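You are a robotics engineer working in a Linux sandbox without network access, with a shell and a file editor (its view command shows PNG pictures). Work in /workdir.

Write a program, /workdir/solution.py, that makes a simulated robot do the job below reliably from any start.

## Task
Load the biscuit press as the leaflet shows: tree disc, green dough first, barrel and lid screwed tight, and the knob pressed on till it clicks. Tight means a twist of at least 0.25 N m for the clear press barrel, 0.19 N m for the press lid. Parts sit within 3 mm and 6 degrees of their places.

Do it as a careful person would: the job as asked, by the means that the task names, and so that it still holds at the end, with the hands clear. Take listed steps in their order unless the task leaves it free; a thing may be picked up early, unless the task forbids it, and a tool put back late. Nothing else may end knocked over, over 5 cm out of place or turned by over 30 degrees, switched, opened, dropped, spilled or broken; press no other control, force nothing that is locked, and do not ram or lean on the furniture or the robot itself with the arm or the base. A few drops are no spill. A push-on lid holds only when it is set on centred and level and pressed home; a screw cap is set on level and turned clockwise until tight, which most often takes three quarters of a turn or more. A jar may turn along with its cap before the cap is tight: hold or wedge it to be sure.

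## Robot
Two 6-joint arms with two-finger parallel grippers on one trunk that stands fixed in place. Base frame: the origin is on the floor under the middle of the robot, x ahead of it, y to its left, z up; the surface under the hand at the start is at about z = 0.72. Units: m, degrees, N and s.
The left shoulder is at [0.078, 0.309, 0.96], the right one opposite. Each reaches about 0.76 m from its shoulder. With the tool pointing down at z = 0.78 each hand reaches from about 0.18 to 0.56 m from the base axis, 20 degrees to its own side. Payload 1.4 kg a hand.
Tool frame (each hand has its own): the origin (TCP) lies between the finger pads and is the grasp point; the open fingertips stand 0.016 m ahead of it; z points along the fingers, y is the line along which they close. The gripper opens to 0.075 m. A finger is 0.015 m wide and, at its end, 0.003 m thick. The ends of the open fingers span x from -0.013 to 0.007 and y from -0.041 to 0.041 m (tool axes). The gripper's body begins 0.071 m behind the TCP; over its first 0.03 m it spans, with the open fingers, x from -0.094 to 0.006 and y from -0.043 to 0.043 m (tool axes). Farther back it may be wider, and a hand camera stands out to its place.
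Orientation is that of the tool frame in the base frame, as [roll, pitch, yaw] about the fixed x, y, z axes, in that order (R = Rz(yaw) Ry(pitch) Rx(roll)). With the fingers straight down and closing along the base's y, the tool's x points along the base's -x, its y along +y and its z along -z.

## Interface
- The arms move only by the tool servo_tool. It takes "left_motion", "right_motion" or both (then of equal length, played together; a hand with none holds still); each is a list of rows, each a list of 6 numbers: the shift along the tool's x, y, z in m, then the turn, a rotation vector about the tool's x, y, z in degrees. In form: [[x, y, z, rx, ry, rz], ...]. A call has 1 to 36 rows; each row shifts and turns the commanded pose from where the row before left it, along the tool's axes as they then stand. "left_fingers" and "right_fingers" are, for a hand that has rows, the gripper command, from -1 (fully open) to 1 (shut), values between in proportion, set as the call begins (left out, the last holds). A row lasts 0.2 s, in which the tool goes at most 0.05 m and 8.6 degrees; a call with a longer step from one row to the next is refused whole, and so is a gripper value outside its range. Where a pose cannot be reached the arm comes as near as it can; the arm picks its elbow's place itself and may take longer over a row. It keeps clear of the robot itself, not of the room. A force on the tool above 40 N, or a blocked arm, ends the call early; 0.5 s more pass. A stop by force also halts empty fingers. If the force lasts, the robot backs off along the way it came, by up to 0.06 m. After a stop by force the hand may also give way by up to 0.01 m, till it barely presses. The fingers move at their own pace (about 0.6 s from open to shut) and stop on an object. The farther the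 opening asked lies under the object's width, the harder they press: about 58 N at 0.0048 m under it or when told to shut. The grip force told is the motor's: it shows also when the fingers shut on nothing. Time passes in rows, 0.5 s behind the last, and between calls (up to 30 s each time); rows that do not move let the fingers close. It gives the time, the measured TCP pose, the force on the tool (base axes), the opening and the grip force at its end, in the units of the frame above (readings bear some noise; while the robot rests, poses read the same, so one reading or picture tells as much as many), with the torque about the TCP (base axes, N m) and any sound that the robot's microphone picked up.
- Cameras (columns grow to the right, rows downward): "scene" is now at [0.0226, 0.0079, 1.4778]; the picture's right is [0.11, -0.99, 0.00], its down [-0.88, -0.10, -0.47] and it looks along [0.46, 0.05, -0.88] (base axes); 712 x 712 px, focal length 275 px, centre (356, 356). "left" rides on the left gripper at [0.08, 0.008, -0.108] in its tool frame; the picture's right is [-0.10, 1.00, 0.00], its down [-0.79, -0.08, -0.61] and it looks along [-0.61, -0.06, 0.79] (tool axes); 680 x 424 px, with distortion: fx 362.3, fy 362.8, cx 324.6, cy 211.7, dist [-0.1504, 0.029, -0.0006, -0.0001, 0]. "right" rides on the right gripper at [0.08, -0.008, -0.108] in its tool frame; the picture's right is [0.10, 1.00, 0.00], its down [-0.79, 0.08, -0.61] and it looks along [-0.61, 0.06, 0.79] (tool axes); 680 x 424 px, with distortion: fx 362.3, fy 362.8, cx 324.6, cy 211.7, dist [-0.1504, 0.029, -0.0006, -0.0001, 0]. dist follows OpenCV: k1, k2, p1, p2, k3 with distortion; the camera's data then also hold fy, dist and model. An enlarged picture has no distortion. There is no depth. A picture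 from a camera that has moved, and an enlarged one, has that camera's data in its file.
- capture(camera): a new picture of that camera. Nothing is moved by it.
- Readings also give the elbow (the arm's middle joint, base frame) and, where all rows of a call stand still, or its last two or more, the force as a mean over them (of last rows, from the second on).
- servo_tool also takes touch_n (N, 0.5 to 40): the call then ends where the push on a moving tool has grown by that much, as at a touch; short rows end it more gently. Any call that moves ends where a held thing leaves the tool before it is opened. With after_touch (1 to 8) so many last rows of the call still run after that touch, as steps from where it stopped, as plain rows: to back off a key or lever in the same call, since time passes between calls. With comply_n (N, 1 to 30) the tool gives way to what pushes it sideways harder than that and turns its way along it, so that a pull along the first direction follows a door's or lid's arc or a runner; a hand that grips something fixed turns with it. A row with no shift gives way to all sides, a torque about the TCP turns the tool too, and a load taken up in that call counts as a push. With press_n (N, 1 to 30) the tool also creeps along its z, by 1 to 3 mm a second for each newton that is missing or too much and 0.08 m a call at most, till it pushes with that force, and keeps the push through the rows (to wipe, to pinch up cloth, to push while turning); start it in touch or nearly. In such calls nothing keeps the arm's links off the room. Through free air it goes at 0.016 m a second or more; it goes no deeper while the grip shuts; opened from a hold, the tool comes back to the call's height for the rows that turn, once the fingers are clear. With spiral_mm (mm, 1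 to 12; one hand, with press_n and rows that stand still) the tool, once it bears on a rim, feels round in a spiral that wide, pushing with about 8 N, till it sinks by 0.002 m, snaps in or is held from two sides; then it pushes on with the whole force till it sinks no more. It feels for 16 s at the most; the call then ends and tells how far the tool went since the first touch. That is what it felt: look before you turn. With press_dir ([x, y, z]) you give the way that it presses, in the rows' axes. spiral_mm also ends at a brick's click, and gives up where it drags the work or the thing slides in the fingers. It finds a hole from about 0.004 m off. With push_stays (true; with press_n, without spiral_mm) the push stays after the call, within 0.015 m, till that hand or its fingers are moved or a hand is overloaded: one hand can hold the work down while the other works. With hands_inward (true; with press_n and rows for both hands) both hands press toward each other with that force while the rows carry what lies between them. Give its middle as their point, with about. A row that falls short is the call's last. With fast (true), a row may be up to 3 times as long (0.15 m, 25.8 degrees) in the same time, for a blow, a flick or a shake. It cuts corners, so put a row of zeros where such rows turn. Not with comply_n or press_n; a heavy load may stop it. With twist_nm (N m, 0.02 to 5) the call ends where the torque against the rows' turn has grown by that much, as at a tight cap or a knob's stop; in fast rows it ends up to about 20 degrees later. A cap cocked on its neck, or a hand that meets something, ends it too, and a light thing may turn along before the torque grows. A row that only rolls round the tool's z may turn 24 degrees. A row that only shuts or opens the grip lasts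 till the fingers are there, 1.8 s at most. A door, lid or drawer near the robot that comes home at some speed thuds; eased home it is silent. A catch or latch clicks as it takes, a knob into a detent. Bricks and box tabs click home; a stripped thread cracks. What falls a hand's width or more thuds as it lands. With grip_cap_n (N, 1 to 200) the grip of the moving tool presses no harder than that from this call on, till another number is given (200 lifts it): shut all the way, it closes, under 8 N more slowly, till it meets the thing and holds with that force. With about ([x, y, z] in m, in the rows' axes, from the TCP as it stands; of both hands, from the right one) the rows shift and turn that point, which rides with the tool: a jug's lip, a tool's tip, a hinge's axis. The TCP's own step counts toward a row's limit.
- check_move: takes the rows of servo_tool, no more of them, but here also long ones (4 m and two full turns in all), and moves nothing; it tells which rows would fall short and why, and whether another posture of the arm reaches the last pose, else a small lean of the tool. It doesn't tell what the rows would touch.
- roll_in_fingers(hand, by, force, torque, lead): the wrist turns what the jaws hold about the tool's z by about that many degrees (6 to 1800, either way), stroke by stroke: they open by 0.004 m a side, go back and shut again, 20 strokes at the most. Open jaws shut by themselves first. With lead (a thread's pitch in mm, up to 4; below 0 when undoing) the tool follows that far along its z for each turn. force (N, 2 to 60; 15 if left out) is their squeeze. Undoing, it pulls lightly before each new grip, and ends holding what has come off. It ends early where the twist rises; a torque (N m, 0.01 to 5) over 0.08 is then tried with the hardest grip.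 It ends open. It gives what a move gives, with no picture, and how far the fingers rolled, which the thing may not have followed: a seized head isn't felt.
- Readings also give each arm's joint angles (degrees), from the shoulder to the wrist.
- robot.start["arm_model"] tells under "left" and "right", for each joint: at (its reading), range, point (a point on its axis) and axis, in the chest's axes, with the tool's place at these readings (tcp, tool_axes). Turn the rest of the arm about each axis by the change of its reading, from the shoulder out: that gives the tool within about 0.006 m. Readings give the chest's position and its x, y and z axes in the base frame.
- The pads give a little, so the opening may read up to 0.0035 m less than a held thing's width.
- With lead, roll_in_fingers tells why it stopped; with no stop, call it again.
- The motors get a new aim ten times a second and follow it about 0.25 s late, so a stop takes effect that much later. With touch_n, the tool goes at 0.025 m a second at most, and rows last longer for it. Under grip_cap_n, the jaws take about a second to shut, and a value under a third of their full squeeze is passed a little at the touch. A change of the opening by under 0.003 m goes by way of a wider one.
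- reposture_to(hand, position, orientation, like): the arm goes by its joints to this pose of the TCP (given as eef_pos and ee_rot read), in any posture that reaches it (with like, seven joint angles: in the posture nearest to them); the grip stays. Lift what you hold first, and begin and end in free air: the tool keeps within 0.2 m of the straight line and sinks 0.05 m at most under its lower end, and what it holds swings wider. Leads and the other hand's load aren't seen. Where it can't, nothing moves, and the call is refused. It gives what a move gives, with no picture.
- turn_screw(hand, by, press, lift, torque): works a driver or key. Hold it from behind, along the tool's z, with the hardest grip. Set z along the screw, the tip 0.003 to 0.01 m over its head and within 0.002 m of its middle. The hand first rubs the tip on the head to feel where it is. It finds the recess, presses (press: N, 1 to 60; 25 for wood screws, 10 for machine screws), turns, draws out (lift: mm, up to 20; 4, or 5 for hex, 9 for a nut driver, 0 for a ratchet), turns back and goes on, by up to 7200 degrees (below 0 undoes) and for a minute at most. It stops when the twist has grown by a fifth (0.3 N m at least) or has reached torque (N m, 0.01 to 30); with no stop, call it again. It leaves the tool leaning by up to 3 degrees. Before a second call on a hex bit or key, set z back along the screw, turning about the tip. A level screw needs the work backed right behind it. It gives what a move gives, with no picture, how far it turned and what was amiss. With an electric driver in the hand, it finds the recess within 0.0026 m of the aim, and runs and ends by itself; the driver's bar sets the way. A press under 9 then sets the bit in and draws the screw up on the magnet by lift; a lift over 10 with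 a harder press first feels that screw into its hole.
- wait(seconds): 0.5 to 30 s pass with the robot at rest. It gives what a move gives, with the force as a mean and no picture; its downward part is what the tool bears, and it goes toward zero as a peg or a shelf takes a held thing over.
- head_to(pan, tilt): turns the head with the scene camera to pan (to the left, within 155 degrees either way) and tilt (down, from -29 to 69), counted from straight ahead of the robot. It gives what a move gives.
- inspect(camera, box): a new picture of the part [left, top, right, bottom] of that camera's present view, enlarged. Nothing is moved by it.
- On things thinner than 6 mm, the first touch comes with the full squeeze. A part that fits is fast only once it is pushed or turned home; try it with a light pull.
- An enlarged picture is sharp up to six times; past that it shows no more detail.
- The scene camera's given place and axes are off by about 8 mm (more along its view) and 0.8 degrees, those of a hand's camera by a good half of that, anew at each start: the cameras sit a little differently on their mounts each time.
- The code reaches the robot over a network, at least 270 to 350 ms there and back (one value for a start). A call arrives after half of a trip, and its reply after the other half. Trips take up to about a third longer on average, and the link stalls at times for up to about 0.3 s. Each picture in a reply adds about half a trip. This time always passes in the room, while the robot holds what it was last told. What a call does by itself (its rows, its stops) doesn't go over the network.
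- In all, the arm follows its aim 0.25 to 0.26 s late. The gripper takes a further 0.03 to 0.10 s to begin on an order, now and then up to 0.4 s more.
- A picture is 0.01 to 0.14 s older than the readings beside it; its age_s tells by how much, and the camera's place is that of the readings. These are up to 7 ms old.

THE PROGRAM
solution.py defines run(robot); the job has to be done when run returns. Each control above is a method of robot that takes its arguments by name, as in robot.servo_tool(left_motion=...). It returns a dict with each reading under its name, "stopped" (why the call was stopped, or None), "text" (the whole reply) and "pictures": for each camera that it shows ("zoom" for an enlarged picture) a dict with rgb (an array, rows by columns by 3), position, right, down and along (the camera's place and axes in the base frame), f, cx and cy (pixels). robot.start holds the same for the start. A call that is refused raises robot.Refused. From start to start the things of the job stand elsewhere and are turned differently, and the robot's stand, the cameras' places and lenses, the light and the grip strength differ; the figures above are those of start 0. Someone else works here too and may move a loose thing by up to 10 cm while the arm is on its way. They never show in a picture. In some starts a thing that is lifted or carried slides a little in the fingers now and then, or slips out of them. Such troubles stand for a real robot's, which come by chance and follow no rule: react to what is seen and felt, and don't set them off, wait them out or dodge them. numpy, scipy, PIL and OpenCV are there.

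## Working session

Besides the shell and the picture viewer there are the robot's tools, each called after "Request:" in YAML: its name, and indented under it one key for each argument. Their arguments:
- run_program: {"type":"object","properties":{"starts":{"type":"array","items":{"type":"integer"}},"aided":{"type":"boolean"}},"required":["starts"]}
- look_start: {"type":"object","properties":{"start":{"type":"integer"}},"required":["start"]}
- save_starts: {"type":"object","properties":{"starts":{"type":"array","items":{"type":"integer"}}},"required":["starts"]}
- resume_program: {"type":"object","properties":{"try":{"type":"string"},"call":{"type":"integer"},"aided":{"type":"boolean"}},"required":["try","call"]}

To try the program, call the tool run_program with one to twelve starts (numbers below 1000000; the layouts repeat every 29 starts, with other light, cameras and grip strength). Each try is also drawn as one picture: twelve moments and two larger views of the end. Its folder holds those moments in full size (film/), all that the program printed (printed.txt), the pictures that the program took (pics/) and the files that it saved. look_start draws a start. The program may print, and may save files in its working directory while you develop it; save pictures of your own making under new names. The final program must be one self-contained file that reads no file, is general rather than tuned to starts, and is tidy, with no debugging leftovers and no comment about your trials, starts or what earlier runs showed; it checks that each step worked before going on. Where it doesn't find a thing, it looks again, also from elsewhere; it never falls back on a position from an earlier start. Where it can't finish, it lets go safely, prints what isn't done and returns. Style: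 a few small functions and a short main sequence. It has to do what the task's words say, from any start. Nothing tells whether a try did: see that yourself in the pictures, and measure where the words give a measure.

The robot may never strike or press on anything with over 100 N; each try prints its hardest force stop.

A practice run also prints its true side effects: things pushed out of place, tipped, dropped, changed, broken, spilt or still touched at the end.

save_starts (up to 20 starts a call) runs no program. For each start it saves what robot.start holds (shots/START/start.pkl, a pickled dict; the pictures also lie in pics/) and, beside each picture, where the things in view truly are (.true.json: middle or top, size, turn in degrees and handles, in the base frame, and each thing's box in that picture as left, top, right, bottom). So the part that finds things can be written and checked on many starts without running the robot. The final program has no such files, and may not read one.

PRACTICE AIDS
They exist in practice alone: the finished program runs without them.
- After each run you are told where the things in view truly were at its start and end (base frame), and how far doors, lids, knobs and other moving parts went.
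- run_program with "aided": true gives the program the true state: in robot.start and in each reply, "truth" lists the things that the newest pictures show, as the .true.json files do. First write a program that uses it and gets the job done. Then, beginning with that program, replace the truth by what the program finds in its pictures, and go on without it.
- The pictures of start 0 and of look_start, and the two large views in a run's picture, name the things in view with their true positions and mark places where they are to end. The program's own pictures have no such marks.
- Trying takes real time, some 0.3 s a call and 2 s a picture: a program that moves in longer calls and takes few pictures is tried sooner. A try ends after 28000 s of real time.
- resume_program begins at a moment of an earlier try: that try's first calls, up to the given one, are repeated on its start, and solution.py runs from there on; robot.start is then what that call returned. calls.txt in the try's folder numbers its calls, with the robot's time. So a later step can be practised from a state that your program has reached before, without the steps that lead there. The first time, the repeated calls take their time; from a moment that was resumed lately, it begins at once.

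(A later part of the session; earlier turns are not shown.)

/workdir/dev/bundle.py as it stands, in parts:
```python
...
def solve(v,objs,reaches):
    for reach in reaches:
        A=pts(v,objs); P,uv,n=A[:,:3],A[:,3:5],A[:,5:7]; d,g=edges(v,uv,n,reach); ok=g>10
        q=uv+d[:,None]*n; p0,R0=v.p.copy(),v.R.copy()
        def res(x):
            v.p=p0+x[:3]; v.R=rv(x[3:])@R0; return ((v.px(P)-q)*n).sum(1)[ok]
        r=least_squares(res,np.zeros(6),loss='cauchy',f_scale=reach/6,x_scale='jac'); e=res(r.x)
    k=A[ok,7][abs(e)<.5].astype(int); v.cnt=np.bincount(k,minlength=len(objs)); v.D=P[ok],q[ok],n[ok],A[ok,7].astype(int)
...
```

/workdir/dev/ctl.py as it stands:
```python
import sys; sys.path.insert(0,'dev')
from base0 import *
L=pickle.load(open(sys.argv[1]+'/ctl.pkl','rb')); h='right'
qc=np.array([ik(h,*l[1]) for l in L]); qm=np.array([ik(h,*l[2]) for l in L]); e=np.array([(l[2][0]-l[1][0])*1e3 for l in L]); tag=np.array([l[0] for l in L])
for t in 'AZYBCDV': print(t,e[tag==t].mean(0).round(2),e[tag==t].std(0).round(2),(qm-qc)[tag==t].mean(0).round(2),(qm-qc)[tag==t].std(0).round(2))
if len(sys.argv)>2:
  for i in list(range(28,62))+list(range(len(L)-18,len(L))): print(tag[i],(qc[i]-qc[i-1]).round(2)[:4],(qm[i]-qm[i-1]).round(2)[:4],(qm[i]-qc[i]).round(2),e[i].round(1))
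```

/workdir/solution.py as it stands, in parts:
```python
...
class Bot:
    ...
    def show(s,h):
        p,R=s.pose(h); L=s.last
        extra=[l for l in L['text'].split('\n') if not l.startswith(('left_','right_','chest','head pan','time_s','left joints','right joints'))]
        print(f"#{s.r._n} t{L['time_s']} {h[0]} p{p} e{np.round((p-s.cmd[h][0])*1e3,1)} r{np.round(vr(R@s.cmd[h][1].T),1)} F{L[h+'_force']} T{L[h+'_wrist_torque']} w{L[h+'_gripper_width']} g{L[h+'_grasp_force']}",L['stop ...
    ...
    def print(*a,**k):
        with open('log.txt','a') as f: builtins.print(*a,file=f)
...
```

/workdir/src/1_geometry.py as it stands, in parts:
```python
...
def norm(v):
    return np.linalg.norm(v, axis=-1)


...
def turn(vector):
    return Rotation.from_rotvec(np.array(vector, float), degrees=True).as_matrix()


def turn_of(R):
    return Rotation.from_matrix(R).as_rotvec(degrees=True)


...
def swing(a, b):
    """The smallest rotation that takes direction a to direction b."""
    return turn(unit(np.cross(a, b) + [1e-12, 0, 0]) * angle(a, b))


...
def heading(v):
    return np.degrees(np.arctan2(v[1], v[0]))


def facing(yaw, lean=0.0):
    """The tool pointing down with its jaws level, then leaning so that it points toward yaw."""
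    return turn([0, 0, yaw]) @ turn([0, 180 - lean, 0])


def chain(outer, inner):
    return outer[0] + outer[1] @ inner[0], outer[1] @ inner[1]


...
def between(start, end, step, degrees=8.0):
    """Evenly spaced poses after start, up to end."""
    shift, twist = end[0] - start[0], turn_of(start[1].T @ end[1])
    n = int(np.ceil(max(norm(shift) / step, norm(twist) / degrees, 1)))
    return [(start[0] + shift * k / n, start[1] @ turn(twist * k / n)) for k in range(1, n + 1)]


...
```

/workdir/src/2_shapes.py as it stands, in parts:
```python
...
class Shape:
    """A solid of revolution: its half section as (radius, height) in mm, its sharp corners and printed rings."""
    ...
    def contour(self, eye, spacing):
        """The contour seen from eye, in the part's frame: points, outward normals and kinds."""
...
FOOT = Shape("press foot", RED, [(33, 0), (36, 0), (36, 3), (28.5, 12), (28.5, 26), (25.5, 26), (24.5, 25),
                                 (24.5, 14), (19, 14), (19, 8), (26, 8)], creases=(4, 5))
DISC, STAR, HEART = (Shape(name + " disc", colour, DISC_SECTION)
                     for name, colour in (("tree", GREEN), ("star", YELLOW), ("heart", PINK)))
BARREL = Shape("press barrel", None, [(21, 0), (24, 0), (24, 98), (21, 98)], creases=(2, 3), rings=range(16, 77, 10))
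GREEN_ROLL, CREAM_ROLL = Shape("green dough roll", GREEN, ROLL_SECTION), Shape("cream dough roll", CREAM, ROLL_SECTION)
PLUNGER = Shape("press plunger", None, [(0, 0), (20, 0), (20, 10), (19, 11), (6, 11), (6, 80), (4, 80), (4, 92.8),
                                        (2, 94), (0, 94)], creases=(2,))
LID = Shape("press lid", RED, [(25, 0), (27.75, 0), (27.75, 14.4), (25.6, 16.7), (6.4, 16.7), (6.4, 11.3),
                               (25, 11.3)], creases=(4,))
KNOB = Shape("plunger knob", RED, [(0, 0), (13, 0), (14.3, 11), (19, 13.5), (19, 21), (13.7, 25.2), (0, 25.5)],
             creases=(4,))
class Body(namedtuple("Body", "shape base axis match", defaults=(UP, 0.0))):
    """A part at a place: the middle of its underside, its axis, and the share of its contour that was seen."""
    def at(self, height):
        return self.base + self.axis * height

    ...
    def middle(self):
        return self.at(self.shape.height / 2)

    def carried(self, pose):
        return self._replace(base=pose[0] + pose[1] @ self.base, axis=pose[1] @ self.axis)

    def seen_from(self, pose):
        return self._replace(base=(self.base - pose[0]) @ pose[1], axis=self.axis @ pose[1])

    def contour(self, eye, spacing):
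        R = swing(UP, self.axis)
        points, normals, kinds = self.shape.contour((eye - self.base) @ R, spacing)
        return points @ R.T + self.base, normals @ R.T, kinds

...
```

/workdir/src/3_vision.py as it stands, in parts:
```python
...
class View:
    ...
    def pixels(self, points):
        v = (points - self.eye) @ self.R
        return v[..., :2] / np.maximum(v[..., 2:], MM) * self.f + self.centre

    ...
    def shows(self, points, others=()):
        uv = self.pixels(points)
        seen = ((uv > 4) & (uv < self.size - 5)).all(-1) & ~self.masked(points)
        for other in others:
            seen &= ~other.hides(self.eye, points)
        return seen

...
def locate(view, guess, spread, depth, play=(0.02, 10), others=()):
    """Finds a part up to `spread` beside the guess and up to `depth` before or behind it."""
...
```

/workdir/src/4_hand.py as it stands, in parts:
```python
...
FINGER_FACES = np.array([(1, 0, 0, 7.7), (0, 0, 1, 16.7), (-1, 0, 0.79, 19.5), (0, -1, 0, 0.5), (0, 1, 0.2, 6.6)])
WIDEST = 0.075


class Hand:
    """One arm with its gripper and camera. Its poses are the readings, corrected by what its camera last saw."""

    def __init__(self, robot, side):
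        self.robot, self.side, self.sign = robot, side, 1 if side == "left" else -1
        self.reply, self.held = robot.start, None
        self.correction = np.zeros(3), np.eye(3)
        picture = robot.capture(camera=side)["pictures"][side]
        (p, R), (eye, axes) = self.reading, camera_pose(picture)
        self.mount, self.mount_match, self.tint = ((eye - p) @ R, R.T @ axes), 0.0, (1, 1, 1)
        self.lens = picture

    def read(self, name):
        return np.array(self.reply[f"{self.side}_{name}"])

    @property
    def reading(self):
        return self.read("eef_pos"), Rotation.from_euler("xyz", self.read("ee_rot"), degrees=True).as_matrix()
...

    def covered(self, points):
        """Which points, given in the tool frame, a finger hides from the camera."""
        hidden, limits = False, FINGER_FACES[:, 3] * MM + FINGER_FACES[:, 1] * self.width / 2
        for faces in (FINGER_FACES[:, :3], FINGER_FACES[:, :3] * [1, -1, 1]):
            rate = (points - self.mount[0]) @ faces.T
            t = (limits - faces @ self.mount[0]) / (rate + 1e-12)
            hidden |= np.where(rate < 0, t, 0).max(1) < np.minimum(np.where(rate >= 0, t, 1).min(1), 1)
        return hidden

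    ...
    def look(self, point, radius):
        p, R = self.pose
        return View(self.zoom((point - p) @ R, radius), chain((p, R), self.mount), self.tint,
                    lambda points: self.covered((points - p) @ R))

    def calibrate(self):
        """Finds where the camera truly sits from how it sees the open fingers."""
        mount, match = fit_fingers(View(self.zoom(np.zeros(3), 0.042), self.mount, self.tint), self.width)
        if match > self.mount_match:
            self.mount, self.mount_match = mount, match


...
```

View /workdir/tmp/m.png

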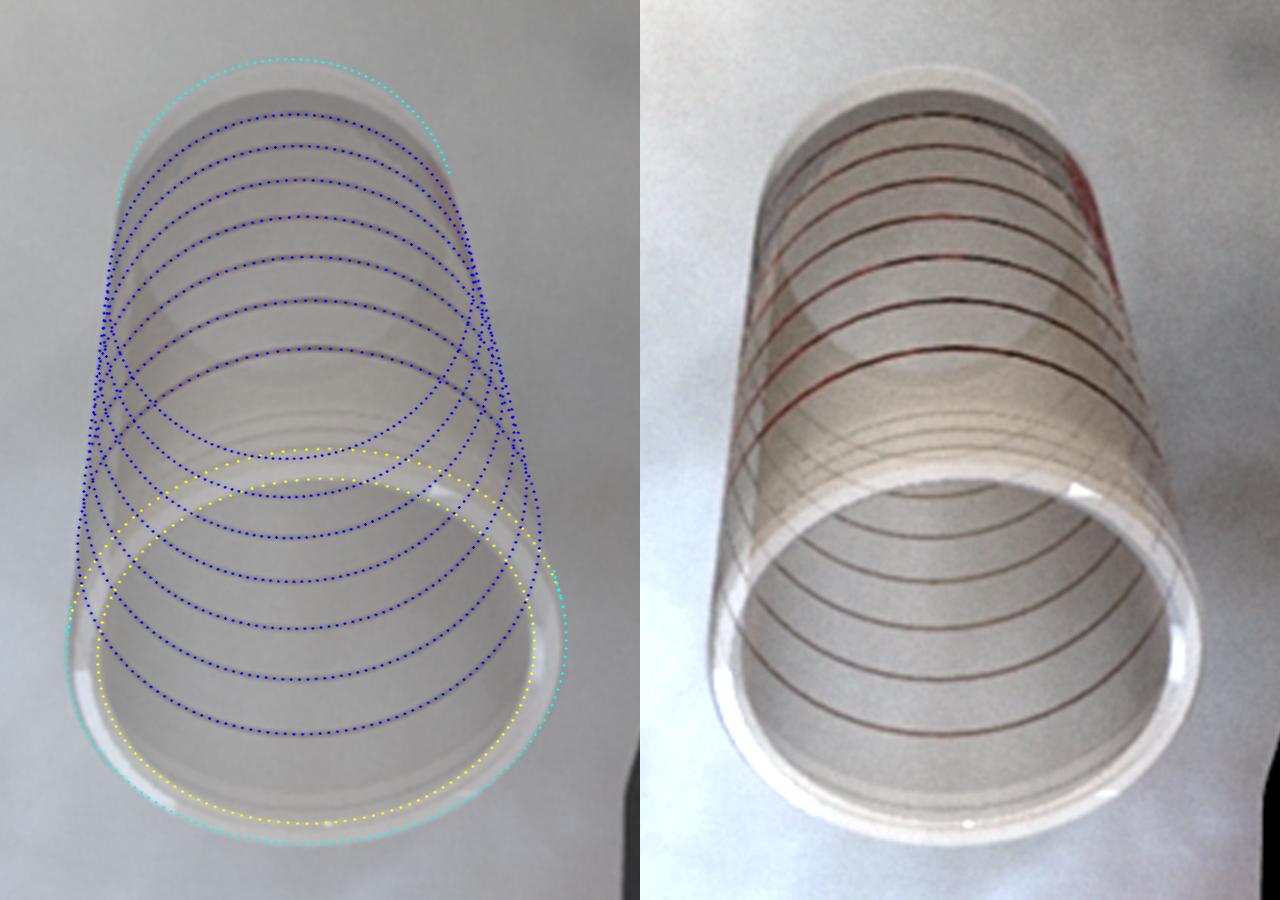

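```bash
cd /workdir && python3 dev/ctl.py runs/007_start8 v | cut -c1-170; cat dev/e5.py
```

```text
A [-0.78  0.26 -2.48] [1.99 1.82 2.93] [-0.08  0.59 -0.25  0.21 -0.43 -0.14] [0.26 0.49 0.51 0.32 0.03 0.32]
Z [ 0.79 -0.72 -0.64] [0.24 0.25 0.03] [-0.31  0.59 -0.7   0.61 -0.44 -0.41] [0.05 0.02 0.03 0.02 0.   0.05]
Y [ 0.25 -0.35 -0.73] [0.1  0.04 0.04] [-0.18  0.57 -0.65  0.6  -0.35 -0.38] [0.01 0.01 0.03 0.01 0.   0.01]
B [-1.28  0.32 -1.35] [1.35 1.82 2.72] [ 0.    0.25  0.    0.11 -0.37 -0.11] [0.25 0.67 0.52 0.38 0.04 0.34]
C [-0.1   0.07  0.82] [0.98 0.81 1.76] [-0.    0.08 -0.29  0.35 -0.05 -0.04] [0.11 0.28 0.2  0.27 0.03 0.15]
D [-0.75 -0.04 -0.44] [0.76 0.88 2.38] [ 0.07  0.34 -0.36  0.48  0.04  0.06] [0.12 0.42 0.23 0.23 0.04 0.14]
V [-0.26  0.39  2.73] [0.87 0.67 2.99] [ 0.11  0.17 -0.85  0.99  0.08 -0.03] [0.06 0.47 0.28 0.15 0.03 0.04]
A [ 0.3   0.15 -0.07 -0.08] [ 0.22 -0.03  0.07 -0.04] [ 0.02  0.31 -0.62  0.31 -0.41 -0.28] [0.6 1.8 0.6]
A [-1.11  0.16 -0.31  0.14] [-0.87  0.08 -0.07  0.09] [ 0.26  0.22 -0.37  0.25 -0.44  0.16] [-1.2  2.9  0.2]
A [ 0.97  1.5  -0.77 -0.73] [ 0.38  0.97 -0.29 -0.37] [-0.34 -0.3   0.11  0.61 -0.41 -0.54] [-1.4 -2.7  2.1]
A [ 0.06 -0.65 -1.15  1.8 ] [-0.03 -0.01 -0.61  0.93] [-0.43  0.34  0.65 -0.26 -0.39 -0.63] [-1.1 -3.4 -4.5]
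A [ 0.55 -1.3   2.26 -0.96] [ 0.54 -0.31  1.27 -0.55] [-0.44  1.32 -0.35  0.16 -0.4  -0.65] [ 0.5 -2.3 -6.7]
A [-1.09  1.   -0.08 -0.92] [-0.39  0.11  0.04 -0.67] [ 0.25  0.44 -0.23  0.42 -0.37  0.15] [-2.6  1.6 -1.5]
A [ 0.52  0.5  -0.9   0.4 ] [ 0.12  0.   -0.16  0.04] [-0.15 -0.06  0.52  0.06 -0.44 -0.35] [-2.4 -1.6 -1.3]
A [-0.34 -1.49  0.86  0.63] [-0.11 -0.08 -0.12  0.51] [ 0.08  1.34 -0.46 -0.06 -0.42 -0.02] [-0.5  1.8 -6.6]
A [ 0.72 -0.36  1.32 -0.96] [ 0.37 -0.66  1.03 -0.37] [-0.27  1.04 -0.75  0.53 -0.42 -0.47] [ 0.6 -0.6 -3.2]
A [-0.    0.34  0.87 -1.21] [ 0.01  0.11  0.91 -0.92] [-0.25  0.81 -0.71  0.82 -0.45 -0.46] [-0.4 -1.1 -1.8]
A [-0.81  0.52 -2.99  2.47] [-0.35 -0.1  -1.62  1.3 ] [ 0.21  0.2   0.66 -0.35 -0.44  0.21] [-3.5  1.  -3.7]
A [ 0.92 -0.33  2.56 -2.23] [ 0.34  0.04  1.21 -1.35] [-0.37  0.57 -0.69  0.53 -0.42 -0.47] [ 1.3 -0.9 -0.6]
Z [ 0. -0. -0.  0.] [-0.01  0.05 -0.06  0.11] [-0.37  0.61 -0.75  0.64 -0.44 -0.47] [ 1.1 -1.  -0.6]
Z [-0. -0.  0. -0.] [ 0.02 -0.01  0.01 -0.  ] [-0.35  0.61 -0.74  0.64 -0.44 -0.45] [ 1.  -0.9 -0.6]
Z [-0.  0. -0. -0.] [ 0.    0.01  0.01 -0.02] [-0.35  0.61 -0.73  0.62 -0.44 -0.45] [ 1.  -0.9 -0.7]
Z [ 0. -0.  0. -0.] [ 0.01 -0.02  0.03 -0.01] [-0.34  0.6  -0.7   0.61 -0.44 -0.44] [ 0.9 -0.9 -0.7]
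Z [-0.  0. -0. -0.] [ 0.01 -0.02  0.03 -0.01] [-0.34  0.57 -0.67  0.6  -0.44 -0.44] [ 0.8 -0.9 -0.7]
Z [ 0.  0. -0.  0.] [0. 0. 0. 0.] [-0.34  0.57 -0.67  0.59 -0.44 -0.44] [ 0.8 -0.9 -0.7]
Z [-0.  0. -0.  0.] [ 0.07  0.03 -0.04  0.02] [-0.26  0.6  -0.71  0.61 -0.44 -0.36] [ 0.6 -0.4 -0.7]
Z [ 0.  0. -0. -0.] [0. 0. 0. 0.] [-0.26  0.6  -0.7   0.61 -0.44 -0.36] [ 0.6 -0.4 -0.6]
Z [ 0.  0.  0. -0.] [ 0.01 -0.02  0.03 -0.01] [-0.26  0.57 -0.67  0.6  -0.44 -0.36] [ 0.5 -0.4 -0.6]
Z [-0.  0. -0.  0.] [ 0.01 -0.02  0.03 -0.01] [-0.25  0.56 -0.64  0.59 -0.44 -0.35] [ 0.4 -0.4 -0.6]
Y [0. 0. 0. 0.] [ 0.05  0.03 -0.05  0.04] [-0.2   0.58 -0.69  0.63 -0.35 -0.4 ] [ 0.4 -0.4 -0.6]
Y [0. 0. 0. 0.] [ 0.02  0.    0.02 -0.02] [-0.18  0.59 -0.66  0.61 -0.35 -0.38] [ 0.3 -0.3 -0.7]
Y [0. 0. 0. 0.] [0. 0. 0. 0.] [-0.18  0.59 -0.66  0.61 -0.35 -0.38] [ 0.3 -0.3 -0.7]
Y [0. 0. 0. 0.] [ 0.01 -0.02  0.03 -0.01] [-0.17  0.57 -0.64  0.6  -0.35 -0.37] [ 0.2 -0.3 -0.7]
Y [0. 0. 0. 0.] [0. 0. 0. 0.] [-0.17  0.57 -0.64  0.6  -0.35 -0.37] [ 0.2 -0.3 -0.7]
Y [0. 0. 0. 0.] [ 0.01 -0.02  0.03 -0.01] [-0.16  0.55 -0.61  0.58 -0.35 -0.37] [ 0.1 -0.3 -0.7]
B [-0.5  -0.72  1.13 -0.41] [-0.35 -0.26  1.44 -0.48] [-0.01  1.01 -0.29  0.52 -0.43 -0.02] [-2.5 -0.4 -4.6]
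B [-0.61  0.67 -2.55  1.88] [-0.33  0.01 -1.83  1.  ] [ 0.27  0.35  0.42 -0.37 -0.42  0.27] [-2.8  1.9 -3.8]
B [-0.39  0.26 -0.81  0.54] [-0.33 -0.1  -0.81  0.52] [ 0.33 -0.01  0.42 -0.39 -0.32  0.33] [-2.3  2.4 -1.6]
B [ 0.98 -1.04  2.71 -1.67] [ 0.35  0.08  1.83 -0.79] [-0.3   1.11 -0.46  0.49 -0.39 -0.5 ] [-0.5 -1.7 -4.7]
B [ 0.34  1.33 -2.97  1.64] [ 0.18 -0.01 -1.87  0.74] [-0.45 -0.23  0.64 -0.41 -0.41 -0.75] [ 0.2 -2.7 -1.1]
B [-0.66 -1.28  1.87 -0.58] [-0.22 -0.09  0.94 -0.12] [-0.01  0.96 -0.29  0.05 -0.39 -0.11] [-0.7  0.7 -4.7]
U [ 0.   -1.82 -6.36  8.18] [-0.04 -0.29 -5.45  7.2 ] [ 0.04  1.   -0.02  0.19  0.11 -0.06] [-1.3 -1.  -5.9]
V [ 0.    0.16  0.9  -1.05] [-0.    0.05  0.02 -0.29] [ 0.04  0.89 -0.89  0.96  0.07 -0.06] [-0.5 -0.3 -1.5]
V [ 0.    0.18  0.87 -1.04] [-0.02  0.12  0.69 -0.9 ] [ 0.02  0.82 -1.07  1.1   0.09 -0.08] [-0.1 -0.3 -0.4]
V [ 0.    0.2   0.84 -1.04] [ 0.04 -0.07  0.94 -0.97] [ 0.06  0.56 -0.97  1.16  0.12 -0.04] [-0.6 -0.4  0.9]
V [ 0.    0.22  0.81 -1.03] [ 0.02  0.13  0.59 -1.04] [ 0.08  0.47 -1.19  1.15  0.09 -0.02] [0.3 0.5 2.2]
V [ 0.    0.24  0.78 -1.02] [ 0.06 -0.12  1.52 -1.39] [ 0.14  0.11 -0.45  0.78  0.09  0.04] [-1.3 -0.1  1.5]
V [ 0.    0.26  0.75 -1.01] [ 0.01  0.05  0.81 -0.96] [ 0.15 -0.1  -0.39  0.83  0.12  0.05] [-1.5 -0.2  2.6]
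V [ 0.    0.28  0.73 -1.  ] [ 0.01  0.01  0.45 -0.9 ] [ 0.16 -0.37 -0.66  0.94  0.03 -0.04] [-0.5  0.8  5.3]
V [ 0.    0.29  0.7  -0.99] [-0.02  0.12  0.42 -0.82] [ 0.14 -0.55 -0.95  1.11  0.1   0.04] [0.6 1.2 7.5]
U [ 0.   -1.82 -6.36  8.18] [ 0.   -0.23 -5.68  7.55] [ 0.14  1.04 -0.26  0.48  0.09 -0.06] [-1.8 -0.5 -5.1]
V [ 0.    0.16  0.9  -1.05] [ 0.03 -0.01  0.11 -0.5 ] [ 0.17  0.87 -1.05  1.03  0.09 -0.03] [-0.6  0.6 -0.8]
V [ 0.    0.18  0.87 -1.04] [ 0.02  0.1   0.87 -0.97] [ 0.2   0.79 -1.04  1.1   0.09 -0.01] [-0.9  0.6 -0.3]
V [ 0.    0.2   0.84 -1.04] [-0.14 -0.    0.46 -0.99] [ 0.06  0.59 -1.42  1.14  0.02 -0.04] [1.1 1.1 2.3]
V [ 0.    0.22  0.81 -1.03] [ 0.05  0.05  0.98 -0.91] [ 0.11  0.42 -1.24  1.26  0.09  0.01] [0.1 0.6 2.8]
V [ 0.    0.24  0.78 -1.02] [-0.07  0.04  0.74 -1.19] [ 0.04  0.22 -1.28  1.09  0.1  -0.06] [1.4 0.9 4. ]
V [ 0.    0.26  0.75 -1.01] [ 0.03  0.03  0.75 -0.87] [ 0.07 -0.01 -1.29  1.22  0.12 -0.03] [1.2 0.9 5.5]
V [ 0.    0.28  0.73 -1.  ] [ 0.05  0.11  0.72 -1.05] [ 0.11 -0.17 -1.3   1.18  0.08  0.01] [1.4 1.6 6.5]
V [ 0.    0.29  0.7  -0.99] [ 0.02 -0.04  1.08 -1.13] [ 0.13 -0.51 -0.92  1.04  0.1   0.03] [0.7 1.2 7.1]
def run(robot):
    b=Bot(robot); rng=np.random.default_rng(0); h='right'; log=[]
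    b.go('left',[.22,.55,.98],ori(50))
    c=np.array([.36,-.08,.87]); R=ori(20)
    b.go(h,c,R)
    def path(ps,tag,still=0):
        rows=[]
        for p,R in ps:
            rows+=b.rows(h,p,R); b.cmd[h]=(p,R)
        b.last=robot.servo_tool(right_motion=rows+[[0]*6]*still)
        log.append((tag,b.cmd[h],b.pose(h),Q(b.last,h),b.last[h+'_force'],b.last.get(h+'_mean force')))
    for i in range(40): path([(c+rng.uniform(-.005,.005,3),R)],'A')
    for i in range(10): path([(b.cmd[h][0]+rng.uniform(-.00002,.00002,3),R)],'Z')
    for i in range(6): path([],'Y',still=2)
    for i in range(20):
        p=c+rng.uniform(-.005,.005,3); p0=b.cmd[h][0]; path([(p0+(p-p0)*t,R) for t in np.linspace(.2,1,5)],'B',still=3)
    for amp,n,tag in ((.8,8,'C'),(.6,14,'D')):
      for i in range(16):
        p=c+rng.uniform(-.005,.005,3); q=ik(h,p,R)
        path([fk(h,q+amp*(1-k/n)*(-1)**k*np.array([.6,1,-1,.5,.5,.5])) for k in range(n+1)],tag)
    for i in range(4):
        path([(c+[0,0,.04],R)],'U')
        for k in range(8): path([(c+[0,0,.035-.005*k],R)],'V')
    pickle.dump(log,open('ctl.pkl','wb'))
```

```bash
cd /workdir && python3 - <<'EOF'
s=open('src/2_shapes.py').read()
s=s.replace('''BARREL = Shape("press barrel", None, [(21, 0), (24, 0), (24, 98), (21, 98)], creases=(2, 3), rings=range(16, 77, 10))''',
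'''BARREL = Shape("press barrel", None, [(21, 0), (23, 0), (24, 1.2), (24, 96.8), (23, 98), (21, 98)], creases=(5,),
               rings=range(20, 81, 10))''')
open('src/2_shapes.py','w').write(s)
s=open('src/4_hand.py').read()
s=s.replace('''WIDEST = 0.075
''','''WIDEST = 0.075
JOINT_RANGES = np.array([(-148, 173), (-88, 118), (2, 175), (-88, 88), (2, 178), (-118, 118)])
BACKLASH = np.array([0.35, 0.85, 0.75, 0.6, 0.3, 0.4])   # how far friction lets each joint trail its command


def joints(sign, p, R):
    """The joint angles of the left (sign 1) or right arm for one or many tool poses; NaN when out of reach."""
    wrist = p - R @ [0.044, 0, 0.1663] - [0.06, 0.3 * sign, 0.96]
    swivel = np.arctan2(wrist[..., 1], wrist[..., 0])
    local = Rotation.from_rotvec(-swivel[..., None] * UP) * Rotation.from_matrix(R @ turn([0, -90, 0]))
    pitch, yaw, roll = local.as_euler("YZX").T
    x, z = norm(wrist[..., :2]) - 0.02 - 0.074 * np.cos(pitch), wrist[..., 2] + 0.074 * np.sin(pitch)
    upper, lower = 0.264, np.hypot(0.245, 0.06)
    with np.errstate(invalid="ignore"):
        bend = np.arccos((x * x + z * z - upper ** 2 - lower ** 2) / (2 * upper * lower))
    shoulder = np.arctan2(x, z) - np.arctan2(lower * np.sin(bend), upper + lower * np.cos(bend))
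    elbow = bend + np.arctan2(0.06, 0.245)
    return np.degrees([-sign * swivel, shoulder, elbow, pitch - shoulder - elbow + np.pi / 2,
                       sign * yaw + np.pi / 2, -sign * roll]).T
''')
s=s.replace('''        self.correction = np.zeros(3), np.eye(3)
''','''        self.correction, self.trail = (np.zeros(3), np.eye(3)), np.zeros(6)
''')
s=s.replace('''    def covered(self''','''    def joints(self, p, R):
        return joints(self.sign, (p - self.correction[0]) @ self.correction[1], self.correction[1].T @ R)

    def follow(self, poses, width=None, **options):
        """Runs through the poses; returns why the robot stopped early, if it did."""
        poses = [self.pose, *poses]
        rows = [np.r_[(b[0] - a[0]) @ a[1], turn_of(a[1].T @ b[1])].round(6).tolist() for a, b in zip(poses, poses[1:])]
        if width is not None:
            options[self.side + "_fingers"] = float(np.clip(1 - 2 * width / WIDEST, -1, 1))
        for k in range(0, len(rows), 36):
            self.reply = self.robot.servo_tool(**{self.side + "_motion": rows[k:k + 36]}, **options)
            if self.reply["stopped"]:
                break
        missed = np.nan_to_num(self.joints(*poses[-1]) - self.joints(*self.pose))
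        self.trail = np.clip(self.trail + missed, -BACKLASH, BACKLASH)
        return self.reply["stopped"]

    def go(self, pose, step=0.04, **options):
        return self.follow(between(self.pose, pose, step), **options)

    def nudge(self, pose, step=0.01, **options):
        """A short move that leads each joint by the slack that its friction leaves."""
        steps = np.vstack([np.zeros(6), np.eye(6)]) * 0.1
        q = self.joints(pose[0] + steps[:, :3] * MM, turn(steps[:, 3:]) @ pose[1])
        if np.isfinite(q).all():
            way = np.clip((q[0] - self.joints(*self.pose)) / 0.12, -1, 1)
            lead = np.nan_to_num(way * np.maximum(0.8 * BACKLASH - np.sign(way) * self.trail, 0))
            extra = np.linalg.solve((q[1:] - q[0]).T * 10, lead)
            pose = pose[0] + extra[:3] * MM, turn(extra[3:]) @ pose[1]
        return self.go(pose, step, **options)

    def settle(self, pose, within=MM, tries=5, **options):
        for _ in range(tries):
            if norm(pose[0] - self.pose[0]) < within and norm(turn_of(pose[1].T @ self.pose[1])) < 1:
                break
            if self.nudge(pose, **options):
                break

    def fingers(self, width, **options):
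        self.follow([self.pose] * 2, width, **options)

    def covered(self''')
open('src/4_hand.py','w').write(s)
EOF
cat > dev/dbg0.py <<'EOF'
import builtins,pickle,os
np.set_printoptions(precision=4,suppress=True,linewidth=200)
def log(*a):
    with open('log.txt','a') as f: builtins.print(*a,file=f)
SH=dict(foot=FOOT,tree=DISC,star=STAR,heart=HEART,barrel=BARREL,green=GREEN_ROLL,cream=CREAM_ROLL,lid=LID,knob=KNOB,plunger=PLUNGER)
def mm(v): return np.round(np.array(v)*1e3,1)
class Spy:
    def __init__(s,r): s.r=r; s.start=r.start; s.truth={}; s.note(r.start,True); s.last=r.start
    def note(s,rep,quiet=False):
        o=''
        for t in rep.get('truth') or []:
            n=[k for k,v in SH.items() if t['name'].endswith(v.name)]; n=n[0] if n else t['name']
            key=(t['centre'],t.get('yaw'),t.get('tilt'))
            if n in s.truth and s.truth[n]!=key: o+=f" |{n} {[round(x*1e3) for x in key[0]]} y{key[1]} t{key[2]}"
            s.truth[n]=key
        return o
    def true(s,shape):
        n=[k for k,v in SH.items() if v is shape][0]
        return Body(shape,np.array(s.truth[n][0])-UP*shape.height/2)
    def __getattr__(s,name):
        def call(**kw):
            L=getattr(s.r,name)(**kw); n=s.r._n-1; s.n=n; o=s.note(L)
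            h=kw.get('hand') or ('left' if 'left_motion' in kw else 'right' if 'right_motion' in kw else None)
            if h:
                s.last=L
                extra=[l for l in L['text'].split('\n') if l and not l.startswith(('left_','right_','chest','head pan','time_s'))]
                opt={k:v for k,v in kw.items() if not k.endswith('_motion') and k!='hand'}
                log(f"#{n} t{L['time_s']} {h[0]} {mm(L[h+'_eef_pos'])} F{np.round(L[h+'_force']).astype(int)} T{L[h+'_wrist_torque']} w{mm(L[h+'_gripper_width'])} g{L[h+'_grasp_force']:.0f}",name if name!='servo_tool' else '',opt or '',('STOP:'+L['stopped']) if L['stopped'] else '',*extra,o)
            elif o: log(f'#{n}',name,o)
            return L
        return call
def draw(view,bodies,scale=1):
    im=np.clip(view.rgb,0,255).astype(np.uint8)[...,::-1].copy()
    if scale!=1: im=cv2.resize(im,None,fx=scale,fy=scale,interpolation=cv2.INTER_CUBIC)
    for b in bodies:
        P,N,K=b.contour(view.eye,max(7*view.pitch(b.middle)/scale,MM)); ok=view.shows(P,[o for o in bodies if o is not b])
        for (u,v),k,o in zip((view.pixels(P)+.5)*scale-.5,K,ok):
            if o: cv2.circle(im,(int(u*16),int(v*16)),12,[(255,255,0),(0,255,255),(255,0,0)][k],-1,cv2.LINE_AA,4)
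    return im
def sb(b): return f"{b.shape.name.replace('press ','')} {mm(b.base)} a{turn_of(swing(UP,b.axis))[:2].round(1)} m{b.match:.2f}"
EOF
cat > dev/x0.py <<'EOF'
def see(h,guess,spread=.02,depth=.012,others=(),rad=None,view=None):
    v=view or h.look(guess.middle,rad or guess.shape.height/2+guess.shape.radius*.7+spread)
    b=locate(v,guess,spread,depth,others=others); log('   see',sb(b),'d',mm(b.base-guess.base))
    cv2.imwrite(f'v{h.robot.n:03}.png',draw(v,[b,*others])); return b
def level(h,b,z):
    C=swing(b.axis,UP); nb=Body(b.shape,np.r_[b.middle[:2],z]); h.correction=chain((nb.middle-C@b.middle,C),h.correction); return nb
def pick(h,shape,height,R,tip=.0,open_=.075,**kw):
    b=h.robot.true(shape); z=b.base[2]
    up=h.pose[0]+UP*max(0,.93-h.pose[0][2]); h.go((up,h.pose[1]))
    h.go((np.r_[b.base[:2],.93],R),width=open_)
    h.go((b.at(shape.height+.04),R))
    b=level(h,see(h,b),z)
    g=b.at(height)-R[:,2]*tip
    h.settle((b.at(shape.height+.022),R),.002); b=see(h,b,.004,.004); g=b.at(height)-R[:,2]*tip
    h.settle((g,R)); h.fingers(0,**kw); held=b.seen_from(h.pose); held.base[1]=0
    h.go((g+UP*.04,R),.015)
    h.held=see(h,held.carried(h.pose),.004,.004).seen_from(h.pose); log('held',mm(h.held.base),h.held.axis)
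def pose_for(h,base,axis,R):
    R=swing(R@h.held.axis,axis)@R
    return base-R@h.held.base,R
def carry(h,p,R,z=.95):
    h.go((np.r_[h.pose[0][:2],z],h.pose[1])); h.go((np.r_[p[:2],z],R)); h.go((p,R),.02)
def yawto(h,p): return heading(p-[.06,.3*h.sign,0])
def park(h): h.go((h.pose[0]+UP*max(0,.95-h.pose[0][2]),h.pose[1])); h.go((np.array([.3,.5*h.sign,.98]),facing(40*h.sign)))
EOF
cat > dev/x1.py <<'EOF'
def run(robot):
    r=Spy(robot); L,Rt=Hand(r,'left'),Hand(r,'right')
    for h in (L,Rt): park(h); m=h.mount; h.calibrate(); log(h.side,mm(h.mount[0]-m[0]),h.mount_match)
    r.capture(camera='scene')
    foot=r.true(FOOT)
    h=L; pick(h,DISC,.00125,facing(24,25),tip=.0135)
    R=facing(yawto(h,foot.base),25)
    carry(h,*pose_for(h,foot.at(.07),UP,R),.90)
    foot=level(h,see(h,foot,others=[h.held.carried(h.pose)]),TABLE)
    for z in (.04,.032,.029,.029):
        h.settle(pose_for(h,foot.at(z),foot.axis,R),.0007); foot=see(h,foot,.004,.004,others=[h.held.carried(h.pose)],rad=.05); log('  off',mm(h.held.carried(h.pose).base-foot.base))
    h.fingers(.056); see(h,foot,.004,.004); h.go((h.pose[0]+UP*.04,h.pose[1])); see(h,foot,.004,.004); park(h)
    h=Rt; R=facing(yawto(h,foot.base)+10,0); pick(h,BARREL,.082,R)
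    carry(h,*pose_for(h,foot.at(.06),UP,R),.92)
    foot=level(h,see(h,r.true(FOOT)),TABLE)
    for z in (.04,.030,.029):
        h.settle(pose_for(h,foot.at(z),foot.axis,R),.0007); foot=see(h,foot,.004,.004,others=[h.held.carried(h.pose)],rad=.05); log('  off',mm(h.held.carried(h.pose).base-foot.base))
    h.follow([h.pose]*8,press_n=6); log('  off',mm(h.held.carried(h.pose).base-foot.base))
    see(h,foot,.004,.004,others=[h.held.carried(h.pose)],rad=.05)
EOF
cat > mkx.sh <<'EOF'
cat src/[1-4]*.py dev/dbg0.py dev/x0.py dev/$1.py > solution.py; python3 -m py_compile solution.py
EOF
sh mkx.sh x1
```

```text
(no output)
```

Request:
run_program:
  starts: [11]
  aided: true

```text
start 11: the program ran to its end; ended at 107 s after 90 calls; force stops 0; side effects: press barrel is still touched; picture: runs/009_start11/film.png
truly, at the start (base frame, m): biscuit press foot middle [0.348, -0.154, 0.733], turned 93.0 degrees; tree disc middle [0.365, 0.176, 0.741], turned -66.0 degrees; green dough roll middle [0.623, 0.073, 0.737], turned -51.0 degrees; cream dough roll middle [0.576, 0.271, 0.745], turned 20.0 degrees; press plunger middle [0.631, -0.175, 0.767], turned 131.0 degrees; clear press barrel middle [0.444, -0.155, 0.769], turned -86.0 degrees; press lid middle [0.524, -0.136, 0.728], turned 69.0 degrees; plunger knob middle [0.42, 0.013, 0.733], turned 119.0 degrees; star disc middle [0.398, 0.104, 0.741], turned -66.0 degrees; disc holder middle [0.365, 0.176, 0.73], turned 24.0 degrees; heart disc middle [0.332, 0.249, 0.741], turned -66.0 degrees; dough board middle [0.569, 0.243, 0.724], turned 8.0 degrees
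truly, at the end (base frame, m): biscuit press foot middle [0.349, -0.154, 0.735], turned 94.0 degrees; tree disc middle [0.349, -0.154, 0.737], turned -147.0 degrees; green dough roll middle [0.623, 0.073, 0.737], turned -51.0 degrees; cream dough roll middle [0.576, 0.271, 0.745], turned 20.0 degrees; press plunger middle [0.631, -0.175, 0.767], turned 131.0 degrees; clear press barrel middle [0.346, -0.156, 0.792], turned -86.0 degrees; press lid middle [0.524, -0.136, 0.728], turned 69.0 degrees; plunger knob middle [0.42, 0.013, 0.733], turned 119.0 degrees; star disc middle [0.398, 0.104, 0.741], turned -66.0 degrees; heart disc middle [0.332, 0.249, 0.741], turned -66.0 degrees; disc holder middle [0.365, 0.176, 0.73], turned 24.0 degrees; dough board middle [0.569, 0.243, 0.724], turned 8.0 degrees
```

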